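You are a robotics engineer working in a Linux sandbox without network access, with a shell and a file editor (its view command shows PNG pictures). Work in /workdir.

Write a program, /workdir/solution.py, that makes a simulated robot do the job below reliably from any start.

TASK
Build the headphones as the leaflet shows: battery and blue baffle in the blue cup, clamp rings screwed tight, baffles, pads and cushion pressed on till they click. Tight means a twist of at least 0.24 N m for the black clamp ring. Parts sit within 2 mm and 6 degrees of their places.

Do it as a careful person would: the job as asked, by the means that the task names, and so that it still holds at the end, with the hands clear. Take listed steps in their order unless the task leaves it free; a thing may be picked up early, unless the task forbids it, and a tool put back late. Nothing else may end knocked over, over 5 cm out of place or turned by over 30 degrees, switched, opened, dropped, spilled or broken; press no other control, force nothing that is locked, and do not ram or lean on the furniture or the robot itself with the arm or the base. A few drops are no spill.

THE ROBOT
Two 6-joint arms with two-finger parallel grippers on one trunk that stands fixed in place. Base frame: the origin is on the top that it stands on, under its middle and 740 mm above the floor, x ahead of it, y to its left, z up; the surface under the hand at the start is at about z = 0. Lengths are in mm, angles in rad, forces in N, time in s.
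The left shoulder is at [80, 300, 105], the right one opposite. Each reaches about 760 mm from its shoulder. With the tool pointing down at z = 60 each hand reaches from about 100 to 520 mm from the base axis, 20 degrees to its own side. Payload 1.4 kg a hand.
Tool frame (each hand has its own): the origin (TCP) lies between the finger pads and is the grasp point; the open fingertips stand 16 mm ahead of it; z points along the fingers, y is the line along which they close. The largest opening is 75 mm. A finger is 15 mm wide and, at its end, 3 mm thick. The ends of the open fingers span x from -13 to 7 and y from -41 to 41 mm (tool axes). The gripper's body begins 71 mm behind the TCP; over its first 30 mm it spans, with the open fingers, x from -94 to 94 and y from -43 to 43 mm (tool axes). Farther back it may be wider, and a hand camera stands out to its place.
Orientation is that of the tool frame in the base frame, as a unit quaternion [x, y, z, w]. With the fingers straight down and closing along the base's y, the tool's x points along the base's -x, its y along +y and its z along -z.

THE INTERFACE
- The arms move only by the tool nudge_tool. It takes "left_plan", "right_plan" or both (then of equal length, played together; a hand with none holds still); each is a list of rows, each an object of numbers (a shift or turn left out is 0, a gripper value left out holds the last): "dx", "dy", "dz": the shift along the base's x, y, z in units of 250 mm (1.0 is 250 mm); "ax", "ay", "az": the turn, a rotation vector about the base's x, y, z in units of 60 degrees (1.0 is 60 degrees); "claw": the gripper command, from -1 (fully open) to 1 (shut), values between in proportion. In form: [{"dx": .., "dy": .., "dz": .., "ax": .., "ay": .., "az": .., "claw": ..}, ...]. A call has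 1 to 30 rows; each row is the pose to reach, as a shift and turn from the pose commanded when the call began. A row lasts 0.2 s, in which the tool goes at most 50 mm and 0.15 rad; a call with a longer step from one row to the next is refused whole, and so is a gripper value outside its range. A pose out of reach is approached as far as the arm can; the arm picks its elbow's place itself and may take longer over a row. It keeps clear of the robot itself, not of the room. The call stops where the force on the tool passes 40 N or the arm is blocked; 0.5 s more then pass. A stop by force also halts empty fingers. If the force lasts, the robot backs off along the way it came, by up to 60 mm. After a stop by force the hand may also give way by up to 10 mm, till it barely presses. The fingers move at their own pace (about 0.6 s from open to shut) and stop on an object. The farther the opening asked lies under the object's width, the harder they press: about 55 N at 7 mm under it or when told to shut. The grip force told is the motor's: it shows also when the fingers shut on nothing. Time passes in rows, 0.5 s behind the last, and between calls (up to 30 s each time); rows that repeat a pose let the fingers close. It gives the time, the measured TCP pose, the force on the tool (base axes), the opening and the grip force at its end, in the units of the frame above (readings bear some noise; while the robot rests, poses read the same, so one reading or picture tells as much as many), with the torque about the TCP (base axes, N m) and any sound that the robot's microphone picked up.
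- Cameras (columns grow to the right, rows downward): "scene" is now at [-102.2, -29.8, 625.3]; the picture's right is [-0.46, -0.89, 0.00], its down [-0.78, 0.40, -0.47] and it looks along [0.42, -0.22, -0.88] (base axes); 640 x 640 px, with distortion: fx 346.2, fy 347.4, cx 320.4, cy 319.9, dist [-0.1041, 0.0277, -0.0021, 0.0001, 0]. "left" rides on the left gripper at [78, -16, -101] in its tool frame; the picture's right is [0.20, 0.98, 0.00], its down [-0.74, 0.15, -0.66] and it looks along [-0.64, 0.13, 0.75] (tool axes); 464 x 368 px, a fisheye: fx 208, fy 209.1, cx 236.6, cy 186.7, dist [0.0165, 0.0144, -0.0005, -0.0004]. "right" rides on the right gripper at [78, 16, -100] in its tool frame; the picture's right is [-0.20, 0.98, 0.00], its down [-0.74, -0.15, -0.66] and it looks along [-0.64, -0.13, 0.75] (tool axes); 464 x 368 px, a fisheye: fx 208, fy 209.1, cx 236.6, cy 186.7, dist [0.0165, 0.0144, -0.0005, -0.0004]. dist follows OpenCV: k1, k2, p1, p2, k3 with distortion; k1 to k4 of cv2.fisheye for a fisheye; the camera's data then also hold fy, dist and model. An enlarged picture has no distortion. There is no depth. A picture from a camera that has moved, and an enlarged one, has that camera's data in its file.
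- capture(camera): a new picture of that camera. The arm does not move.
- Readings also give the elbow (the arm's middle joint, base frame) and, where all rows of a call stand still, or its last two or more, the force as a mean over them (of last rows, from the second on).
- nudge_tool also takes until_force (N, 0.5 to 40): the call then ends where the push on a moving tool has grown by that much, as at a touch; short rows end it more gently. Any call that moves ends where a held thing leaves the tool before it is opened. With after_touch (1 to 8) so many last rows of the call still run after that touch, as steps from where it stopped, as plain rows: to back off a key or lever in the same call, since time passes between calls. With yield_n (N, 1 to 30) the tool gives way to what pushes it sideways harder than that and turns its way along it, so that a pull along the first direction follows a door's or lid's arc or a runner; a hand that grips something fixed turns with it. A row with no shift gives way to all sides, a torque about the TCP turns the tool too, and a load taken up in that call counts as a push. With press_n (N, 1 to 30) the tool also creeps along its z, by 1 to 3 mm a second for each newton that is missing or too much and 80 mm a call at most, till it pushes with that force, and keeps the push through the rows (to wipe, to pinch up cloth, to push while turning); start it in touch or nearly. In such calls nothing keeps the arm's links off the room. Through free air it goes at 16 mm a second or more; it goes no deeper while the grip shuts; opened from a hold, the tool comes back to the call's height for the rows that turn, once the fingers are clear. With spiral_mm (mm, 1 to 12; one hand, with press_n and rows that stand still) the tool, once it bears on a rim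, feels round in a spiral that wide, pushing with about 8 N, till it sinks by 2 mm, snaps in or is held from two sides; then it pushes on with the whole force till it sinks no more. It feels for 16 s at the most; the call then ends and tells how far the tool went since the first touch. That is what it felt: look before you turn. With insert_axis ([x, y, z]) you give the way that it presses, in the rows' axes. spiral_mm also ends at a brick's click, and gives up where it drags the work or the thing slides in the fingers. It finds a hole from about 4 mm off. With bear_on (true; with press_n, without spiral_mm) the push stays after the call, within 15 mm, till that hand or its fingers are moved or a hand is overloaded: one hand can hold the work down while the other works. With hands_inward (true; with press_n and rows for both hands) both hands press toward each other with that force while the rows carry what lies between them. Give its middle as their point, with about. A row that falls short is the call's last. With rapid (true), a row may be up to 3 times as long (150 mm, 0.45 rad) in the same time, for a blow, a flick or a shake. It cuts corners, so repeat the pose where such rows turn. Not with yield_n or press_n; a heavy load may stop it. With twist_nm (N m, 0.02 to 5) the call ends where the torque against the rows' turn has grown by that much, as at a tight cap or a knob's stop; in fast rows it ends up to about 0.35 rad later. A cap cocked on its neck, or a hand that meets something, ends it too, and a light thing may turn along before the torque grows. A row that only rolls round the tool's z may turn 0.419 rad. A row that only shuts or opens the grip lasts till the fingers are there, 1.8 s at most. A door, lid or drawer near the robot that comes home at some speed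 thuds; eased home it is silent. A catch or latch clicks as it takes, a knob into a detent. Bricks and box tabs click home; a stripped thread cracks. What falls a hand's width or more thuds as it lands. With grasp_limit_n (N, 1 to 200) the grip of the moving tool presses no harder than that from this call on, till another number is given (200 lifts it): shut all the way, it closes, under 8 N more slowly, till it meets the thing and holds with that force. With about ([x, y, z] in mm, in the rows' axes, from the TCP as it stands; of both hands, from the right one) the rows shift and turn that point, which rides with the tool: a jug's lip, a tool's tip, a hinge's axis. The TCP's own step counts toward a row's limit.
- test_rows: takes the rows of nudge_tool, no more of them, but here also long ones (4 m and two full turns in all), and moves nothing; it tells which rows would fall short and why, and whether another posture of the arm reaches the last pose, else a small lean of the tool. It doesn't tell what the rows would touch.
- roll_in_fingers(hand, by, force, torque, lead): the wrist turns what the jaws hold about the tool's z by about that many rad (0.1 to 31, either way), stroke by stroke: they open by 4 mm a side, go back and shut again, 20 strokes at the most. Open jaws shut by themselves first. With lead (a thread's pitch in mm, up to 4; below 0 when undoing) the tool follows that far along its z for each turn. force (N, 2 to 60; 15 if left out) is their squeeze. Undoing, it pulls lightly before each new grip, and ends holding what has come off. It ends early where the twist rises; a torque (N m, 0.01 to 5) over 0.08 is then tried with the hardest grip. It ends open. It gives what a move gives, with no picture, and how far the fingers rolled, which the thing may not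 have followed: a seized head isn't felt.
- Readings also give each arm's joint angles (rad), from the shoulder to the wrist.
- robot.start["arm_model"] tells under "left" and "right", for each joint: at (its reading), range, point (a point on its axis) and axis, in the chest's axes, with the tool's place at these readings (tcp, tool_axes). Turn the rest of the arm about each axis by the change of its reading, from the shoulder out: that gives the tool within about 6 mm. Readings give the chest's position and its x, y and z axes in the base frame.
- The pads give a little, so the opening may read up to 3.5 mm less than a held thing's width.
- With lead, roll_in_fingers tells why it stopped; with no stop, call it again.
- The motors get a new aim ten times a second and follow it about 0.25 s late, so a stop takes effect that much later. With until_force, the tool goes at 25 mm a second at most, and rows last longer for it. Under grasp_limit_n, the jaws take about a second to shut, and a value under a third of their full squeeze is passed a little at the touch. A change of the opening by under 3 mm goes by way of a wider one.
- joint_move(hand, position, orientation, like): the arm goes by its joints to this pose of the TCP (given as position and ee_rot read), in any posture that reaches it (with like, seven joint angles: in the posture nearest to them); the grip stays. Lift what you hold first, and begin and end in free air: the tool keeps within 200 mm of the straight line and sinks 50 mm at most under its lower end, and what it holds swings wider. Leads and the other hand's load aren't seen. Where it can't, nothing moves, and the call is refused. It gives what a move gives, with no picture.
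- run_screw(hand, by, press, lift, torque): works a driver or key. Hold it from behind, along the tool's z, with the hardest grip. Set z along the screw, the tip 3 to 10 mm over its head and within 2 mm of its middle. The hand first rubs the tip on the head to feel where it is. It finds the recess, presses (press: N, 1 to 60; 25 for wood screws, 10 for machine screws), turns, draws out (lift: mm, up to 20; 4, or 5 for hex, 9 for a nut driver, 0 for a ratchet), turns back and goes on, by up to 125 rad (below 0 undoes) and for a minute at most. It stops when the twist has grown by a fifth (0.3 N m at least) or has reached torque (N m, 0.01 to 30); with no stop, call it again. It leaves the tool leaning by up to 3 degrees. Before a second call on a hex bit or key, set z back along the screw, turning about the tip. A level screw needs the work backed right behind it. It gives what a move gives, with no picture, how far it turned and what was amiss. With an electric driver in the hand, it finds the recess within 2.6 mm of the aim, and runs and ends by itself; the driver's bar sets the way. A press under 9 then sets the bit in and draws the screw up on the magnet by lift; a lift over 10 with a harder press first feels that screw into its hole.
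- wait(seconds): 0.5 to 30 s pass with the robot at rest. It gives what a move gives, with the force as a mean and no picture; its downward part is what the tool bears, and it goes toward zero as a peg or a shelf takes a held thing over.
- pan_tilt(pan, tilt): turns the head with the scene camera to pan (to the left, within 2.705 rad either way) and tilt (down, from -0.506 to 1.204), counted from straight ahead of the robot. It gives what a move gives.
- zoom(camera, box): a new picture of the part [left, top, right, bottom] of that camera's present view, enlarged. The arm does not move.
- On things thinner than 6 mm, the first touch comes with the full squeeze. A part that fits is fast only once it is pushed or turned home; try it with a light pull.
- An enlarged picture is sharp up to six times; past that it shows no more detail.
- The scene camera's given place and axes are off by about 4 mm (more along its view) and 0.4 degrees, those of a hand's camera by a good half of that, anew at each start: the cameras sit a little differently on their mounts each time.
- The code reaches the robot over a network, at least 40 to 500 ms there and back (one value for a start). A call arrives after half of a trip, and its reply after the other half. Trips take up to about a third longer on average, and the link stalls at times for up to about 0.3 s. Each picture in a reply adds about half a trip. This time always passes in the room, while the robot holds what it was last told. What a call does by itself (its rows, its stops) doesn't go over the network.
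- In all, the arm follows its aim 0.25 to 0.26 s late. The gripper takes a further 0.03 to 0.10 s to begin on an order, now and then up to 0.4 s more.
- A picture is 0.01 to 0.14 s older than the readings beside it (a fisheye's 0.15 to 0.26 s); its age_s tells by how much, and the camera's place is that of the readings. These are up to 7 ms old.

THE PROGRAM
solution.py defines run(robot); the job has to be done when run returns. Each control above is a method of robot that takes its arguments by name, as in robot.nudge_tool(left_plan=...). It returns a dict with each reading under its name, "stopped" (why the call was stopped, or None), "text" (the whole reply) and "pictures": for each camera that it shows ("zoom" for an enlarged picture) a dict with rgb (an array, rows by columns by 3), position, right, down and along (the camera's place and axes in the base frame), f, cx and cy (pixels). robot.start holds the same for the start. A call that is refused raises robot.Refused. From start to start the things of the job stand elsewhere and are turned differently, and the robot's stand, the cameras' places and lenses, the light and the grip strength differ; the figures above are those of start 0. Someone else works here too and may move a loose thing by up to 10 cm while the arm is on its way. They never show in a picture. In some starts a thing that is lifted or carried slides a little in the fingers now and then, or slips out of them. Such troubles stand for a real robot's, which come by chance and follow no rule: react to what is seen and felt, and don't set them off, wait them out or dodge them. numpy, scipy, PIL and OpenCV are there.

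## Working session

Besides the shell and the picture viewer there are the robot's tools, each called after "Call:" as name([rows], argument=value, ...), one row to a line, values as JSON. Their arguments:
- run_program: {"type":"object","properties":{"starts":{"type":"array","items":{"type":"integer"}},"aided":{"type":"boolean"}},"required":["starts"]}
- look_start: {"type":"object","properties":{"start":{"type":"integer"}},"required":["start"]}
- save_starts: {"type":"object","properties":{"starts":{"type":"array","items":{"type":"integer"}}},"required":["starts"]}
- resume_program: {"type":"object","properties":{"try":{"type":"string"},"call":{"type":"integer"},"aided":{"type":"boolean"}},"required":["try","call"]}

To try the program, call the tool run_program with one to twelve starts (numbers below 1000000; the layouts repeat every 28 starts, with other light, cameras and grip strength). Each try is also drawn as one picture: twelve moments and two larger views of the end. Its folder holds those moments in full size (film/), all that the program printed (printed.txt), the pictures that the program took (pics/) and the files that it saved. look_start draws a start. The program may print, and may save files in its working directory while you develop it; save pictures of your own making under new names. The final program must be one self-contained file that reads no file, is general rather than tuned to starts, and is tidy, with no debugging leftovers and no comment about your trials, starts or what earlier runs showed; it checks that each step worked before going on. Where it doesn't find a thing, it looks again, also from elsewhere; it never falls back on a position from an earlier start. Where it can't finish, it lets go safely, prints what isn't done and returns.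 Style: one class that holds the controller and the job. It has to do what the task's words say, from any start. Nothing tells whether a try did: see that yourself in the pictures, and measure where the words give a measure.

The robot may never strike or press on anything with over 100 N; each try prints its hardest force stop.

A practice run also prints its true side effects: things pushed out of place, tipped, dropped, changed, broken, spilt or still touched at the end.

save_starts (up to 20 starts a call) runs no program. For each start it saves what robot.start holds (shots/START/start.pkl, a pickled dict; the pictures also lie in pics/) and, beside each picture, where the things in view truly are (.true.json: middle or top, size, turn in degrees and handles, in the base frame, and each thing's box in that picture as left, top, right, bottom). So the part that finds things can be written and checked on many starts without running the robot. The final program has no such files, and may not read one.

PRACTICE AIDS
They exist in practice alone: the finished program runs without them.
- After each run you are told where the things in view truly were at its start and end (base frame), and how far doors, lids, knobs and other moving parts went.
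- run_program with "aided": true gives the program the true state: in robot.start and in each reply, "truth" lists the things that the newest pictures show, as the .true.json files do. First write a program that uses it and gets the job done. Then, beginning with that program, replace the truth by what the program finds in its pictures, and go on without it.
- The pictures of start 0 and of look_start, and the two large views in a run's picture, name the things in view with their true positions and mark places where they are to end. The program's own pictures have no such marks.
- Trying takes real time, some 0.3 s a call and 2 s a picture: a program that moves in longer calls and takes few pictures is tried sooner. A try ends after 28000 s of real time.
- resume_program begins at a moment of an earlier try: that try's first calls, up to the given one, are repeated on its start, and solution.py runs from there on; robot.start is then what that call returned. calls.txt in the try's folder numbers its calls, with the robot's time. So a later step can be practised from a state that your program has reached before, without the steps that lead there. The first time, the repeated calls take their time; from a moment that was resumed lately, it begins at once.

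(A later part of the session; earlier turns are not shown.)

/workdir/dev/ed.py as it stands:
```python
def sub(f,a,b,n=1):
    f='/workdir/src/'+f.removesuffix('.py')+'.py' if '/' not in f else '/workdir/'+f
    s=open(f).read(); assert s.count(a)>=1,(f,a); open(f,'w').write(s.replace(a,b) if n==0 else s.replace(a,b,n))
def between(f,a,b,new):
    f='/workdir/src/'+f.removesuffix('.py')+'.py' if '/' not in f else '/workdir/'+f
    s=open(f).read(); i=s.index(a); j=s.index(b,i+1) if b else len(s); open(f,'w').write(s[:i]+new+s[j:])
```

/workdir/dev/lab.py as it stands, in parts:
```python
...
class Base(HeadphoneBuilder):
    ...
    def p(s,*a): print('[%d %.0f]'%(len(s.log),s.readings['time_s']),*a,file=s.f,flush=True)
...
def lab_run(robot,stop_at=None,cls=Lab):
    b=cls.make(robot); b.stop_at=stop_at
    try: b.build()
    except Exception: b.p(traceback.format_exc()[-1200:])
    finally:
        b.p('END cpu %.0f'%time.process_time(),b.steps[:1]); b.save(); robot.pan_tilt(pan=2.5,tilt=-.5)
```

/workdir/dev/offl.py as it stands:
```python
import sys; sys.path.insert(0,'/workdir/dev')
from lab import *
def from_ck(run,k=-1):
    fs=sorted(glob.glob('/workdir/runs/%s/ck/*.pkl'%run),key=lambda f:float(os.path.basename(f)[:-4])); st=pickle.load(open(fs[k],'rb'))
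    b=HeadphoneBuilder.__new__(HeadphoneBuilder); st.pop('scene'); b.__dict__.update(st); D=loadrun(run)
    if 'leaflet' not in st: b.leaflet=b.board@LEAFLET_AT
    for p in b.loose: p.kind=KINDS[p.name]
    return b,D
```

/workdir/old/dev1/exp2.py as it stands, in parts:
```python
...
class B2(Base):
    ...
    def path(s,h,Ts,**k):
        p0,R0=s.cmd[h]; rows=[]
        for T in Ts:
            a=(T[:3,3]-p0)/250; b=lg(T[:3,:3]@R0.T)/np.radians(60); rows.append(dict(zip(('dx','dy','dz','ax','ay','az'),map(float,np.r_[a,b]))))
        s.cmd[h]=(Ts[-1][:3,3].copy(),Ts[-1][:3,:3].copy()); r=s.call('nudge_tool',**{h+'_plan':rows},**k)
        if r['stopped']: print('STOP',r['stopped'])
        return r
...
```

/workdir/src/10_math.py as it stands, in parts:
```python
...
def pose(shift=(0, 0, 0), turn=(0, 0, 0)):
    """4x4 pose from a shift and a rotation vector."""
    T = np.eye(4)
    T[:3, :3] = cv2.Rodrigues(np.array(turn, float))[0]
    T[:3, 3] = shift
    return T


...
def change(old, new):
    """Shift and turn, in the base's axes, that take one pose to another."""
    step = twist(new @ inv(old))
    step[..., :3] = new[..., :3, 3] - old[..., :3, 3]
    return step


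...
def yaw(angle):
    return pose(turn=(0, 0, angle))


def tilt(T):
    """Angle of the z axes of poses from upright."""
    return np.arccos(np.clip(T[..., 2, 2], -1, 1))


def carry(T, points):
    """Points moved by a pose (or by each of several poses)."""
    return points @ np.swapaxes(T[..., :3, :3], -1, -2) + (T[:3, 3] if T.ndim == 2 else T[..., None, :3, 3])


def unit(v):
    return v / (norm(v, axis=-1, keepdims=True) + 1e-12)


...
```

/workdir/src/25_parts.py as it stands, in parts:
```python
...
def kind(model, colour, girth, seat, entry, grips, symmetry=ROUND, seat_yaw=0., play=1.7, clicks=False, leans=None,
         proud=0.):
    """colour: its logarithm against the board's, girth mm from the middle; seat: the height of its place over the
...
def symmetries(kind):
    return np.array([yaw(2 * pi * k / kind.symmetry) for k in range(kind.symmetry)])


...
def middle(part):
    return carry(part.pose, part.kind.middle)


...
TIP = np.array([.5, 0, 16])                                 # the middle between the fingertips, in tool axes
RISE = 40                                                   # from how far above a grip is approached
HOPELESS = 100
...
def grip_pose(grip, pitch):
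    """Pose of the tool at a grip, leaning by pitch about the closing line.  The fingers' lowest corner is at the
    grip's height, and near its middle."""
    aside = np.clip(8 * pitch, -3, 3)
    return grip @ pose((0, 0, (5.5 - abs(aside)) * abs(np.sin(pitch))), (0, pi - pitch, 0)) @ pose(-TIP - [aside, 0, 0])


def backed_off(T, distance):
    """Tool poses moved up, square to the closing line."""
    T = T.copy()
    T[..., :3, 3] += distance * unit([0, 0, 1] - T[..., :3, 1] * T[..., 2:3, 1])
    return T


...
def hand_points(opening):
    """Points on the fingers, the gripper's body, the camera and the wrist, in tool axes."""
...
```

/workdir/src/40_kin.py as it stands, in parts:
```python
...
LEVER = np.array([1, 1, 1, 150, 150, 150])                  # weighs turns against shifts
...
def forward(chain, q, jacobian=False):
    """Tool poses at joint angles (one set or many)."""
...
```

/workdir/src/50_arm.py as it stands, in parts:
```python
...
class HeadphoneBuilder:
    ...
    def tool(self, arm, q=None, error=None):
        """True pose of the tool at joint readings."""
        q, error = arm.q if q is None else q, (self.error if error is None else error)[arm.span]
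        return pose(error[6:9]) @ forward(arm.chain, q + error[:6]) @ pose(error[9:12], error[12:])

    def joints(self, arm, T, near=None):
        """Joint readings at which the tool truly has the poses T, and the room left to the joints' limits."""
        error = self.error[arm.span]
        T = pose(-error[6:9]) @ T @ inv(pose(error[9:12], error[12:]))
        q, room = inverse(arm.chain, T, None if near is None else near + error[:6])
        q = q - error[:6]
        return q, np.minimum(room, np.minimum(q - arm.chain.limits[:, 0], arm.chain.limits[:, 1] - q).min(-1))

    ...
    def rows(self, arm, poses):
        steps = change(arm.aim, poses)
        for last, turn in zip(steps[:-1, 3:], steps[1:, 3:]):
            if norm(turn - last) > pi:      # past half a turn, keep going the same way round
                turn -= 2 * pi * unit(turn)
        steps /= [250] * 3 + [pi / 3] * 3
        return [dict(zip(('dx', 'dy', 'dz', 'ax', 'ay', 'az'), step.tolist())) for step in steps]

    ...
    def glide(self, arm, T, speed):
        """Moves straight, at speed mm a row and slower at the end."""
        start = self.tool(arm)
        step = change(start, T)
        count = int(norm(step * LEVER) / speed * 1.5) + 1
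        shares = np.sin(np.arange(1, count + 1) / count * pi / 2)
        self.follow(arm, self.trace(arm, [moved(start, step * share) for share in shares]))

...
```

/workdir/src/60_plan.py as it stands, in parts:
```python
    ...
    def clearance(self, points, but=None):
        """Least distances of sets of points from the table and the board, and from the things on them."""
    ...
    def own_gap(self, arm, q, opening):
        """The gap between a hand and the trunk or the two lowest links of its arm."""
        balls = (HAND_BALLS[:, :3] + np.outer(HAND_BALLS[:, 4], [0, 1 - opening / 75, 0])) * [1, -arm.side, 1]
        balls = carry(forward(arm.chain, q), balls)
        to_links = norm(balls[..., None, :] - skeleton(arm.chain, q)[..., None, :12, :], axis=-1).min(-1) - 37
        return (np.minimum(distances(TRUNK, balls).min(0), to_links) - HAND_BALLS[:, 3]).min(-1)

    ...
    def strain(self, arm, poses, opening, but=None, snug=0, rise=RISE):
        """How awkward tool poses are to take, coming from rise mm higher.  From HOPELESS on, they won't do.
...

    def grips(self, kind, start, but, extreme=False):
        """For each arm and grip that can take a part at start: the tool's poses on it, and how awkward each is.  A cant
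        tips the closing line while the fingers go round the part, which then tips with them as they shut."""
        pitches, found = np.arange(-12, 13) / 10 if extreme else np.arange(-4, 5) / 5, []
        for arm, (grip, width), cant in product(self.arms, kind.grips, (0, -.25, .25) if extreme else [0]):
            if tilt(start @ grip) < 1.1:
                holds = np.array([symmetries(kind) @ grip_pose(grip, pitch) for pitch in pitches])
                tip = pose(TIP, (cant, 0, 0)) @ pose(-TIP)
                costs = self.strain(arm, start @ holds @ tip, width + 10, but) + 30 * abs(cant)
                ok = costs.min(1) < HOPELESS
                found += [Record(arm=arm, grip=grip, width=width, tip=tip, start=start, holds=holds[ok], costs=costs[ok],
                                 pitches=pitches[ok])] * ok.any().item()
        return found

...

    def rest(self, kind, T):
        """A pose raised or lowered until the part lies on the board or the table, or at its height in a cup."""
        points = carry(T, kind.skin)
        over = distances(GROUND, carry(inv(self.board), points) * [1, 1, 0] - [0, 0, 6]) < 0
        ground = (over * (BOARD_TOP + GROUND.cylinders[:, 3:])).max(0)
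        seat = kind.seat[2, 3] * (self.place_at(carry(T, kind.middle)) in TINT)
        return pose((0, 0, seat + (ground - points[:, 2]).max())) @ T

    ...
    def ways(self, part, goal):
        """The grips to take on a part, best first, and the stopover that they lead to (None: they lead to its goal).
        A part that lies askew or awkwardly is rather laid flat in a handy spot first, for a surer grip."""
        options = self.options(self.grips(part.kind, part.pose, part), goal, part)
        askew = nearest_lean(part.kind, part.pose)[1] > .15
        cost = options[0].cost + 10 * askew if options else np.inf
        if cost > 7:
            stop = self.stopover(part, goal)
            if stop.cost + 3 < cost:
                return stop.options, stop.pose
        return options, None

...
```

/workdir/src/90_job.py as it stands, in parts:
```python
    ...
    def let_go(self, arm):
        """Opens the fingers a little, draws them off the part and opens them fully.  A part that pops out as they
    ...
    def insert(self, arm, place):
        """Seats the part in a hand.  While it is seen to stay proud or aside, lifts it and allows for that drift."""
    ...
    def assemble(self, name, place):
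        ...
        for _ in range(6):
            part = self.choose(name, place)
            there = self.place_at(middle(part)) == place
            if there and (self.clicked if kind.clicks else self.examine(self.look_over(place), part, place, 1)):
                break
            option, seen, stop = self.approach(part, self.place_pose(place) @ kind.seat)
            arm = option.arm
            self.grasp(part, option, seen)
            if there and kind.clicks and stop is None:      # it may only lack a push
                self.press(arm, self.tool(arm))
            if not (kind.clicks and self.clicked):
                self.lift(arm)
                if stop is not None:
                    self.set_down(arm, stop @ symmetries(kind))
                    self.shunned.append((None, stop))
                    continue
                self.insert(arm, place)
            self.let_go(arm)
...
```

View /workdir/shots/24/pics/000_scene.png

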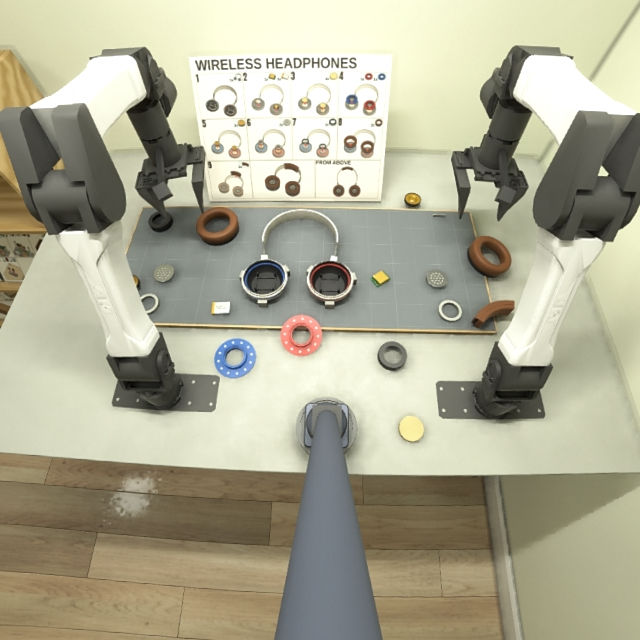

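```bash
cd /workdir && export PYTHONPATH=$PYTHONPATH:dev; cat > /tmp/t3.py <<'E'
from offl import *
b,D=from_ck('037_start136'); arm=b.arms[0]; print(arm.chain.limits.T, (b.error[:15]*np.r_[[57]*6,[1]*9]).round(1))
part=[p for p in b.loose if p.name=='felt'][0]; v=[m for m in D.views if m.get('name')=='felt'][-1]; part.pose=pose(b.rest(part.kind,v['found'])[:3,3]); b.shunned=[]
print([ (t['centre']) for t in v['truth'] if 'felt' in t['name']])
grip=part.kind.grips[0][0]
for off in (0,12):
  P=pose(off*unit(np.r_[part.pose[:2,3]-arm.chain.base,0]))@part.pose
  print('offset',off,'   ',' '.join('%7d'%a for a in range(-180,180,15)))
  for pitch in np.arange(-12,13,2)/10:
    T=np.array([P@yaw(np.radians(a))@grip_pose(grip,pitch) for a in range(-180,180,15)]); q,room=b.joints(arm,T); g=b.own_gap(arm,q,54); gr,gap=b.clearance(carry(T,hand_points(54)),part)
    lim=np.minimum(q-arm.chain.limits[:,0],arm.chain.limits[:,1]-q).argmin(1)
    print('%5.1f'%pitch,' '.join(('%7s'%('%d%s'%(x,'g' if y<.4 else '')) if r>.04 else '%7s'%('J%d'%(j+1))) for x,r,j,y in zip(g,room,lim,gr)))
E
python3 /tmp/t3.py; sed -n 1,40p dev/exp30.py
```

```text
[[-2.58 -1.54  0.03 -1.54  0.03 -2.06]
 [ 3.02  2.06  3.05  1.54  3.11  2.06]] [ 0.   1.4 -0.7  2.1 -1.1  8.9 -1.7 15.   0.8  1.2 -0.   0.7 -0.   0.  -0. ]
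[[141.0, 348.0, 4.0], [287.0, -1.0, 28.0]]
offset 0        -180    -165    -150    -135    -120    -105     -90     -75     -60     -45     -30     -15       0      15      30      45      60      75      90     105     120     135     150     165
 -1.2      J1      J1    -56g    -77g    -50g    -29g    -33g     -4g      5g     15g     17g     20g     23g     24g     25g     16g      6g     -2g     -8g    -25g    -34g    -37g    -40g    -37g
 -1.0      J1      J1    -60g    -73g    -47g    -28g    -32g     -2g      3g      9g     14g     17g     18g     18g     17g     16g      6g     -1g    -12g    -29g    -37g    -40g    -43g    -41g
 -0.8      J1      J1    -60g    -53g    -43g    -28g    -32g     -9g      4g      6g      7g      8g      9g      9g      8g      8g      6g     -4g    -18g    -35g    -39g    -46g    -51g    -44g
 -0.6      J1      J1     -71     -52     -36     -30     -32     -14      -4       6       6       2      -1      -3      -5      -5      -3     -12     -27     -28     -29     -33     -34     -44
 -0.4     -70      J1      J6     -53     -40     -29     -28     -14     -11      -3       5      -1      -8     -14     -17     -16     -11     -18     -20     -20     -21     -26     -39     -56
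 -0.2     -67      J4      J6      J4     -42     -29     -18      -9     -12     -10      -3      -3     -17     -31     -38     -34     -21     -13     -14     -14     -20     -32     -47     -60
  0.0      J6      J6      J6      J6      J6     -39     -24     -13     -10     -14     -11      -2     -18     -39     -58     -42     -21     -10     -11     -19     -28     -38     -47     -53
  0.2      J6      J6      J6      J6      J6      J6      J6     -18     -11     -14     -17     -11     -14     -31     -49     -34     -17     -19     -24     -29     -33     -37     -39      J6
  0.4      J6      J6      J6      J6      J6      J6      J6      J6      J6     -11     -19     -19     -18     -22     -35     -30     -33     -35     -36     -35     -33      J6      J6      J6
  0.6      J6      J6      J6      J6      J6      J6      J6      J6      J6      J6      J6     -25     -34     -42      J2     -47     -48     -47     -43      J6      J6      J6      J6      J6
  0.8      J6      J6      J6      J6      J6      J6      J6      J6      J6      J6      J6      J6      J6      J6      J6      J6      J6      J6      J6      J6      J6      J6      J6      J6
  1.0      J6      J6      J6      J6      J6      J6      J6      J6      J6      J6      J6      J6      J6      J6      J6      J6      J6      J6      J6      J6      J6      J6      J6      J6
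  1.2      J6      J6      J6      J6      J6      J6      J6      J6      J6      J6      J6      J6      J6      J6      J6      J6      J6      J6      J6      J6      J6      J6      J6      J6
offset 12        -180    -165    -150    -135    -120    -105     -90     -75     -60     -45     -30     -15       0      15      30      45      60      75      90     105     120     135     150     165
 -1.2      J1      J1    -65g    -67g    -40g    -39g    -23g      0g     11g     19g     22g     26g     29g     30g     30g     25g     15g      7g     -1g    -18g    -39g    -38g    -49g    -46g
 -1.0      J1      J1    -69g    -64g    -38g    -38g    -23g      3g     10g     16g     22g     22g     23g     23g     23g     22g     15g      7g     -4g    -21g    -42g    -41g    -53g    -45g
 -0.8      J1      J1    -67g    -53g    -33g    -38g    -23g     -1g     11g     15g     16g     17g     18g     18g     17g     17g     15g      6g    -11g    -28g    -39g    -39g    -53g    -53g
 -0.6     -59      J1      J1     -50     -31     -39     -22     -4g      3g     14g     15g     10g       7      4g      2g      2g      4g     -1g     -20     -28     -29     -33     -34     -39
 -0.4     -62     -66      J6      J4     -36     -29     -22      -2      -1       5      14       8       0      -5      -8      -7      -3      -8     -19     -20     -21     -21     -31     -48
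 -0.2     -58      J4      J6      J6     -37     -36     -14       0      -2       0       5       5      -9     -23     -30     -27     -15      -8     -13     -14     -15     -22     -36     -49
  0.0      J6      J6      J6      J6      J6      J6     -29      -6       0      -3      -1       3     -14     -34     -51     -40     -19      -7     -10     -11     -17     -27     -35     -42
  0.2      J6      J6      J6      J6      J6      J6      J6     -20      -2      -4      -7      -2     -14     -35     -54     -40     -20      -7     -12     -17     -22     -25     -28      J6
  0.4      J6      J6      J6      J6      J6      J6      J6      J6      J6     -10      -9      -9      -7     -27     -42     -33     -22     -24     -25     -24     -22      J6      J6      J6
  0.6      J6      J6      J6      J6      J6      J6      J6      J6      J6      J6     -19     -14     -23     -31     -37     -39     -39     -38     -33      J6      J6      J6      J6      J6
  0.8      J6      J6      J6      J6      J6      J6      J6      J6      J6      J6      J6      J6      J6      J6      J6      J4     -51      J6      J6      J6      J6      J6      J6      J6
  1.0      J6      J6      J6      J6      J6      J6      J6      J6      J6      J6      J6      J6      J6      J6      J6      J6      J6      J6      J6      J6      J6      J6      J6      J6
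  1.2      J6      J6      J6      J6      J6      J6      J6      J6      J6      J6      J6      J6      J6      J6      J6      J6      J6      J6      J6      J6      J6      J6      J6      J6
from lab import *
def go(robot):
    b=Base(robot); rng=np.random.default_rng(b.n); out=[]
    for a in b.arms: b.anchor(a)
    arm=b.arms[b.n%2]; t0=time.time()
    while len(out)<1300 and time.time()-t0<600:
        r=rng.uniform(65,210); th=rng.uniform(-1.9,1.9); p=np.r_[arm.chain.base+r*np.array([np.cos(th),np.sin(th)]),2]
        T=pose(p)@yaw(rng.uniform(-pi,pi))@grip_pose(np.eye(4),rng.uniform(-1,1))
        zs=np.r_[170,140,120,100:-1:-10.]; P=np.array([pose((0,0,z))@T for z in zs])
        q,room=inverse(arm.chain,T)
        if room<.04: continue
        Q=[q]
        for X in P[-2::-1]:
            q,room=inverse(arm.chain,X,Q[-1])
            if room<.02: break
            Q.append(q)
        if len(Q)<7: continue
        Q=np.array(Q[::-1]); way=np.linspace(arm.q,Q[0],9)[1:-1]
        L=forward(arm.chain,way); L[:,2,3]=np.maximum(L[:,2,3],150)
        path=np.concatenate([L,forward(arm.chain,Q)])
        try: text=robot.test_rows(**{arm.name+'_plan':b.rows(arm,path)})['text']
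        except robot.Refused as e: text='REFUSED '+str(e)
        out.append(dict(arm=arm.name,Q=Q,n=len(L),text=text))
    pickle.dump(dict(out=out,chain=arm.chain,opening=arm.opening),open('tests.pkl','wb')); print(len(out))
```

```bash
cd /workdir && export PYTHONPATH=$PYTHONPATH:dev; python3 - <<'E'
from ed import *
between('src/60_plan.py','    def grips(self','    def rest(self','''    def grips(self, kind, start, but, extreme=False, short=0):
        """For each arm and grip that can take a part at start: the tool's poses on it, and how awkward each is.  A cant
        tips the closing line while the fingers go round the part, which then tips with them as they shut.  short is
        how far the fingers stay off the part's middle."""
        pitches, found = np.arange(-12, 13) / 10 if extreme else np.arange(-4, 5) / 5, []
        for arm, (grip, width), cant in product(self.arms, kind.grips, (0, -.25, .25) if extreme else [0]):
            if tilt(start @ grip) < 1.1:
                holds = np.array([symmetries(kind) @ grip_pose(grip @ pose((short, 0, 0)), pitch) for pitch in pitches])
                tip = pose(TIP, (cant, 0, 0)) @ pose(-TIP)
                costs = self.strain(arm, start @ holds @ tip, width + 10, but) + 30 * abs(cant)
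                ok = costs.min(1) < HOPELESS
                if ok.any():
                    found.append(Record(arm=arm, grip=grip, width=width, tip=tip, start=start, holds=holds[ok],
                                        costs=costs[ok], pitches=pitches[ok]))
        return found

    def variants(self, way, later, pull=None):
        """A grip in each of its poses that will do, given how awkward each is later on."""
        ok = way.costs + later < HOPELESS
        return [Record(arm=way.arm, hold=hold, tip=way.tip, width=way.width, pick=pick, cost=cost, pull=pull,
                       pose=way.start @ hold, rise=RISE, opening=way.width + 10)
                for hold, pick, cost in zip(way.holds[ok] @ way.tip, way.costs[ok], (way.costs + later)[ok])]

    def options(self, grips, goal, but):
        """The ways in which some grips can set their part down at goal, best first.  Pitching the hand toward its
        camera spoils the view."""
        found = []
        for way in grips:
            if tilt(goal @ way.grip) < 1.15:
                places = self.strain(way.arm, goal @ way.holds, way.width + 3, but, .7).min(1)
                found += self.variants(way, (places + (way.pitches.clip(0) / .25) ** 2)[:, None])
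        return sorted(found, key=lambda option: option.cost)

    def pulls(self, part):
        """The ways, best first, to take a part by its side and pull it along the table, out of a tight spot."""
        found, skin = [], carry(pose((0, 0, 2)) @ part.pose, part.kind.skin)
        pulls = [yaw(k * pi / 6) @ pose((40, 0, 0)) @ yaw(-k * pi / 6) for k in range(12)]
        pulls = [pull for pull in pulls if min(self.clearance(carry(pull, skin), part)) > 1]
        for way, pull in product(sum((self.grips(part.kind, part.pose, part, True, short) for short in (-9, 9)), []), pulls):
            found += self.variants(way, self.strain(way.arm, pull @ part.pose @ way.holds, way.width + 10, part), pull)
        return sorted(found, key=lambda option: option.cost)

''')
sub('src/60_plan.py','''                return stop.options, stop.pose
        return options, None''','''                return stop.options, stop.pose
        return options or (self.pulls(part) if part.sure else []), None''')
sub('src/90_job.py','''            if there and kind.clicks and stop is None:      # it may only lack a push
''','''            if option.pull is not None:
                self.glide(arm, pose((0, 0, 1)) @ option.pull @ self.tool(arm), 4)
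                self.let_go(arm)
                continue
            if there and kind.clicks and stop is None:      # it may only lack a push
''')
E
cat > /tmp/t3.py <<'E'
from offl import *
for run,k,name,i in (('037_start136',-1,'felt',-1),('037_start115',2,'felt',0)):
    b,D=from_ck(run,k)
    part=min([p for p in b.loose if p.name==name],key=lambda p:min(norm(middle(p)[:2]-a.chain.base) for a in b.arms))
    v=[m for m in D.views if m.get('name')==name and m['fn']=='see' and norm(m['found'][:2,3]-middle(part)[:2])<30][i]; part.pose=b.rest(part.kind,v['found']); print(part.pose[:3,3]); b.shunned=[]
    t0=time.time(); O=b.pulls(part); print(len(O),time.time()-t0); seen=[]
    for o in O:
        if any(norm(change(o.pose,T)*LEVER)<25 for T in seen): continue
        seen.append(o.pose); q,room=b.joints(o.arm,o.pose); print(o.arm.name,'%.1f %.1f'%(o.cost,o.pick),o.pull[:2,3].round(),'own %.1f'%b.own_gap(o.arm,q,54),q.round(2),carry(o.pose,TIP).round())
E
python3 /tmp/t3.py
```

```text
[130.94 356.4    0.  ]
6 2.696291923522949
left 10.2 6.0 [ 0. 40.] own 8.7 [ 0.13  0.    2.48  1.08  1.77 -0.5 ] [136. 353.   6.]
left 11.2 8.5 [ 0. 40.] own 2.1 [-0.06 -0.07  2.48  1.06  1.71 -0.45] [137. 355.   5.]
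[ 143.65 -286.02    0.  ]
10 3.3986258506774902
right 7.5 2.9 [ 0. 40.] own 15.2 [-0.19 -0.16  2.51  1.05  1.46  0.33] [ 149. -289.    5.]
right 8.1 4.3 [ -0. -40.] own 20.7 [-0.38 -0.09  2.5   1.07  1.4   0.39] [ 148. -290.    5.]
right 9.4 6.3 [ 0. 40.] own 4.6 [-0.05 -0.13  2.48  1.05  1.5   0.22] [ 150. -288.    5.]
left 22.4 13.4 [ 0. 40.] own 17.9 [ 1.32  0.83  1.16  0.55  1.25 -0.38] [ 145. -280.    7.]
left 26.8 16.3 [ 0. 40.] own 3.6 [ 1.36  0.71  1.44  0.23  1.42 -0.13] [ 144. -279.    7.]
```

```bash
cd /workdir && cat dev/stub.py; grep -n "wait" runs/037_start136/calls.txt | head; tail -2 runs/037_start136/calls.txt; cat > dev/exp38.py <<'E'
from lab import *
class X(Lab):
    first=True
    def pulls(s,part):
        O=super().pulls(part); s.p('PULLS',len(O),[round(o.cost,1) for o in O[:8]])
        if X.first:
            X.first=False; arm=s.arms[0]; grip=part.kind.grips[0][0]; out=[]
            for short in (0,9,13):
                for pitch in (-.7,-.6,-.5,-.4,-.2,0):
                    line=''
                    for a in range(-90,76,15):
                        T=pose(part.pose[:3,3])@yaw(np.radians(a))@grip_pose(grip@pose((short,0,0)),pitch); q,room=s.joints(arm,T); g=s.own_gap(arm,q,54)
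                        if room<.04 or g<-8: line+='%10s'%'-'; continue
                        up=s.joints(arm,backed_off(T,40),q)[0]; path=np.vstack([np.linspace(arm.q,up,6)[1:],q])
                        t=s.robot.test_rows(left_plan=s.rows(arm,forward(arm.chain,path)))['text']; out.append((q,t))
                        import re; m=re.findall(r'row (\d+): [^;]*; short by ([\d.]+)',t); gr=s.clearance(carry(T[None],hand_points(54)),part)[0][0]
                        line+='%10s'%('%d%s:%s'%(g,'g'*int(gr<.5),'ok' if not m else '%s/%d'%(m[0][0],float(m[0][1]))))
                    s.p(short,'%4.1f'%pitch,line)
            pickle.dump(out,open('tests.pkl','wb'))
        return O
def go(robot): lab_run(robot,4,X)
E
cat > solution.py <<'E'
import sys,os; os.environ['OMP_NUM_THREADS']=os.environ['OPENBLAS_NUM_THREADS']='1'; sys.path.insert(0,'/workdir/dev')
from exp38 import go
def run(robot): go(robot)
E
```

```text
import os,sys; os.environ['OMP_NUM_THREADS']=os.environ['OPENBLAS_NUM_THREADS']='1'; sys.path.insert(0,'/workdir/dev')
from lab import lab_run
def run(robot): lab_run(robot)
59:59 130.6 s wait
86:86 171.8 s wait
113:113 217.4 s wait
175:175 336.4 s wait
214 416.4 s zoom
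215 422.1 s pan_tilt
```

Call:
resume_program(try="037_start136", call=175, aided=true)

```text
start 136: the program ran to its end; ended at 450 s after 150 calls; force stops 0; side effects: none; picture: runs/038_start136/film.png
truly, at the start (base frame, mm): pouch battery middle [228.0, 215.0, 17.0], turned -86.0 degrees; radio module middle [308.0, -106.0, 17.0], turned -53.0 degrees; gold driver middle [278.0, 419.0, 20.0], turned -66.0 degrees; steel grille middle [308.0, 353.0, 19.0], turned -90.0 degrees; felt disc middle [6.0, -148.0, 4.0], turned 17.0 degrees; gold driver middle [540.0, -197.0, 8.0], turned 30.0 degrees; steel grille middle [308.0, -223.0, 19.0], turned -90.0 degrees; blue baffle middle [130.0, 177.0, 6.0], turned 164.0 degrees; black clamp ring middle [454.0, 398.0, 20.0], turned -41.0 degrees; brown ear pad middle [434.0, 255.0, 27.0], turned -90.0 degrees; red baffle middle [176.0, 52.0, 14.0], turned 178.0 degrees; black clamp ring middle [140.0, -121.0, 8.0], turned 69.0 degrees; brown ear pad middle [367.0, -346.0, 25.0], turned 143.0 degrees; headband cushion middle [226.0, -322.0, 28.0], turned -66.0 degrees; headphone frame middle [358.0, 65.0, 28.0], turned -90.0 degrees; grey work board middle [350.0, 65.0, 16.0], turned -90.0 degrees
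truly, at the end (base frame, mm): pouch battery middle [288.0, 131.0, 20.0], turned -90.0 degrees; felt disc middle [141.0, 348.0, 4.0], turned -94.0 degrees; gold driver middle [278.0, 419.0, 20.0], turned -66.0 degrees; steel grille middle [308.0, 353.0, 19.0], turned -90.0 degrees; gold driver middle [540.0, -197.0, 8.0], turned 30.0 degrees; steel grille middle [308.0, -223.0, 19.0], turned -90.0 degrees; black clamp ring middle [454.0, 398.0, 20.0], turned -41.0 degrees; brown ear pad middle [434.0, 255.0, 27.0], turned -90.0 degrees; brown ear pad middle [367.0, -346.0, 25.0], turned 143.0 degrees; headband cushion middle [226.0, -322.0, 28.0], turned -66.0 degrees; headphone frame middle [358.0, 65.0, 28.0], turned -90.0 degrees; grey work board middle [350.0, 65.0, 16.0], turned -90.0 degrees
```

```bash
cd /workdir && cut -c1-200 runs/038_start136/log.txt | grep -v " fix " | head -70
```

```text
[0 336] resumed /workdir/runs/037_start136/ck/336.4.pkl [('felt', 'blue')]
[1 338] STEP assemble felt blue cpu 1
[7 353]  see felt left 1.00 [-6.7 10.6  2.7  1.7 -0.3 -0. ] tilt 0 dz 3.3
[8 353]   ! test left hand would fall short: row 7 (row 7: the arm would meet the robot's body; short by 11.0 mm and 0.0 rad; no clear posture reaches the last pose from here; i
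[8 353] SETBACK no way for the arm to get there ['approach', 'approach']
[15 366]  see felt left 1.00 [-1.   1.4  3.6 -0.   0.   0. ] tilt 0 dz 3.6
[15 366] PULLS 3 [np.float64(9.9), np.float64(11.2), np.float64(12.9)]
[15 366] 0 -0.7          -         -   -1g:4/7    7g:5/5     6g:ok     4g:ok     3g:ok     2g:ok     1g:ok     1g:ok    1g:5/6         -
[15 366] 0 -0.6          -         -    -5:4/9     6:5/9      6:ok    2:6/10   -1:6/20   -4:6/19   -5:6/25    -5:5/3    -3:4/6         -
[15 366] 0 -0.5          -         -         -     0:4/5     6:5/5    0:6/25   -4:6/36         -         -         -   -7:4/10         -
[15 366] 0 -0.4          -         -         -    -4:4/8     5:5/9   -1:6/31         -         -         -         -         -         -
[15 366] 0 -0.2          -         -         -         -    -3:4/8    -3:5/9         -         -         -         -         -         -
[15 366] 0  0.0          -         -         -         -         -    -2:4/9         -         -         -         -         -         -
[15 366] 9 -0.7          -         -    4g:4/4     9g:ok     9g:ok     9g:ok     8g:ok     8g:ok     7g:ok     7g:ok    6g:5/4    0g:4/4
[15 366] 9 -0.6          -         -    0g:4/6   10g:5/3     8g:ok     5g:ok      3:ok     1g:ok     0g:ok    0g:6/6    1g:5/3    -3:4/7
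[15 366] 9 -0.5          -         -    -5:4/7     6:5/7      8:ok    3:6/11    0:6/22   -4:6/24   -5:6/29   -5:6/36    -3:4/5         -
[15 366] 9 -0.4          -         -         -     1:4/3      7:ok    2:6/24   -3:6/39         -         -         -   -7:4/10         -
[15 366] 9 -0.2          -         -         -    -6:4/7     3:5/9   -2:6/34         -         -         -         -         -         -
[15 366] 9  0.0          -         -         -         -    -5:4/7    -4:4/3         -         -         -         -         -         -
[15 366] 13 -0.7          -   -7g:3/4    6g:4/2    10g:ok    10g:ok    11g:ok    11g:ok    11g:ok    10g:ok    10g:ok    9g:5/2    0g:4/3
[15 366] 13 -0.6          -         -    1g:4/4    11g:ok     9g:ok     7g:ok      5:ok     4g:ok     3g:ok     3g:ok    3g:5/2     0:4/3
[15 366] 13 -0.5          -         -    -2:4/6     9:5/4      9:ok     5:6/5    1:6/14   -1:6/14   -3:6/21   -2:6/26    -1:5/2    -5:3/2
[15 366] 13 -0.4          -         -    -6:4/8     4:5/7      8:ok    3:6/20   -1:6/34   -6:6/36         -    -7:5/7    -4:4/8         -
[15 366] 13 -0.2          -         -         -    -4:4/6     6:5/6   -2:6/32         -         -         -         -         -         -
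[15 366] 13  0.0          -         -         -         -    -2:4/5    -5:5/5         -         -         -         -         -         -
[19 403]  see felt left 1.00 [ 1.1 -1.6  3.6  0.   0.   0. ] tilt 0 dz 3.6
[19 403] PULLS 2 [np.float64(11.5), np.float64(18.2)]
[20 403]   ! test left hand would fall short: row 6 (row 6: the arm would meet the robot's body; short by 25.0 mm and 0.0 rad; no clear posture reaches the last pose from here; i
[20 403] SETBACK no way for the arm to get there ['approach', 'approach']
[27 419]  see felt left 1.00 [-0.8  1.2  3.2  0.  -0.  -0. ] tilt 0 dz 3.2
[27 419] PULLS 0 []
[27 419] SETBACK no way for the arm to get there ['approach', 'approach']
[32 430]  see felt left 1.00 [-0.4 -0.4  3.1 -0.  -0.   0. ] tilt 0 dz 3.1
[32 430] PULLS 0 []
[32 430] SETBACK no way for the arm to get there ['approach', 'approach']
[37 442]  see felt left 1.00 [ 0.6 -0.3  3.4  0.   0.  -0. ] tilt 0 dz 3.4
[37 442] PULLS 0 []
[37 442] SETBACK no way for the arm to get there ['approach', 'approach']
[37 442] (o.cost,o.pick,tilt(o.hold@pose(turn=(pi,0,0)))),'at',middle(part).round(),'stop',None if stop is None else stop[:3,3].round()); return r
                  ~~~~~~~~~~~~~~~~^^^^^^^^^^^
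  File "SRC", line 1474, in approach
    option, known = self.travel(options), part.sure
                    ~~~~~~~~~~~^^^^^^^^^
  File "SRC", line 1111, in travel
    raise Setback('no way for the arm to get there')
RuntimeError: no way for the arm to get there

During handling of the above exception, another exception occurred:

Traceback (most recent call last):
  File "/workdir/dev/lab.py", line 112, in lab_run
    try: b.build()
         ~~~~~~~^^
  File "SRC", line 1750, in build
    self.do_steps()
    ~~~~~~~~~~~~~^^
  File "SRC", line 1744, in do_steps
    self.attempt(self.assemble, name, place)
    ~~~~~~~~~~~~^^^^^^^^^^^^^^^^^^^^^^^^^^^^
  File "/workdir/dev/lab.py", line 67, in attempt
    return super().attempt(act,*a)
           ~~~~~~~~~~~~~~~^^^^^^^^
  File "SRC", line 1715, in attempt
    return action(*arguments)
  File "/workdir/dev/lab.py", line 65, in act
    if n[0]>=s.patience: raise KeyError('patience')
                         ^^^^^^^^^^^^^^^^^^^^^^^^^^
KeyError: 'patience'

[37 442] END cpu 43 [('felt', 'blue')]
```

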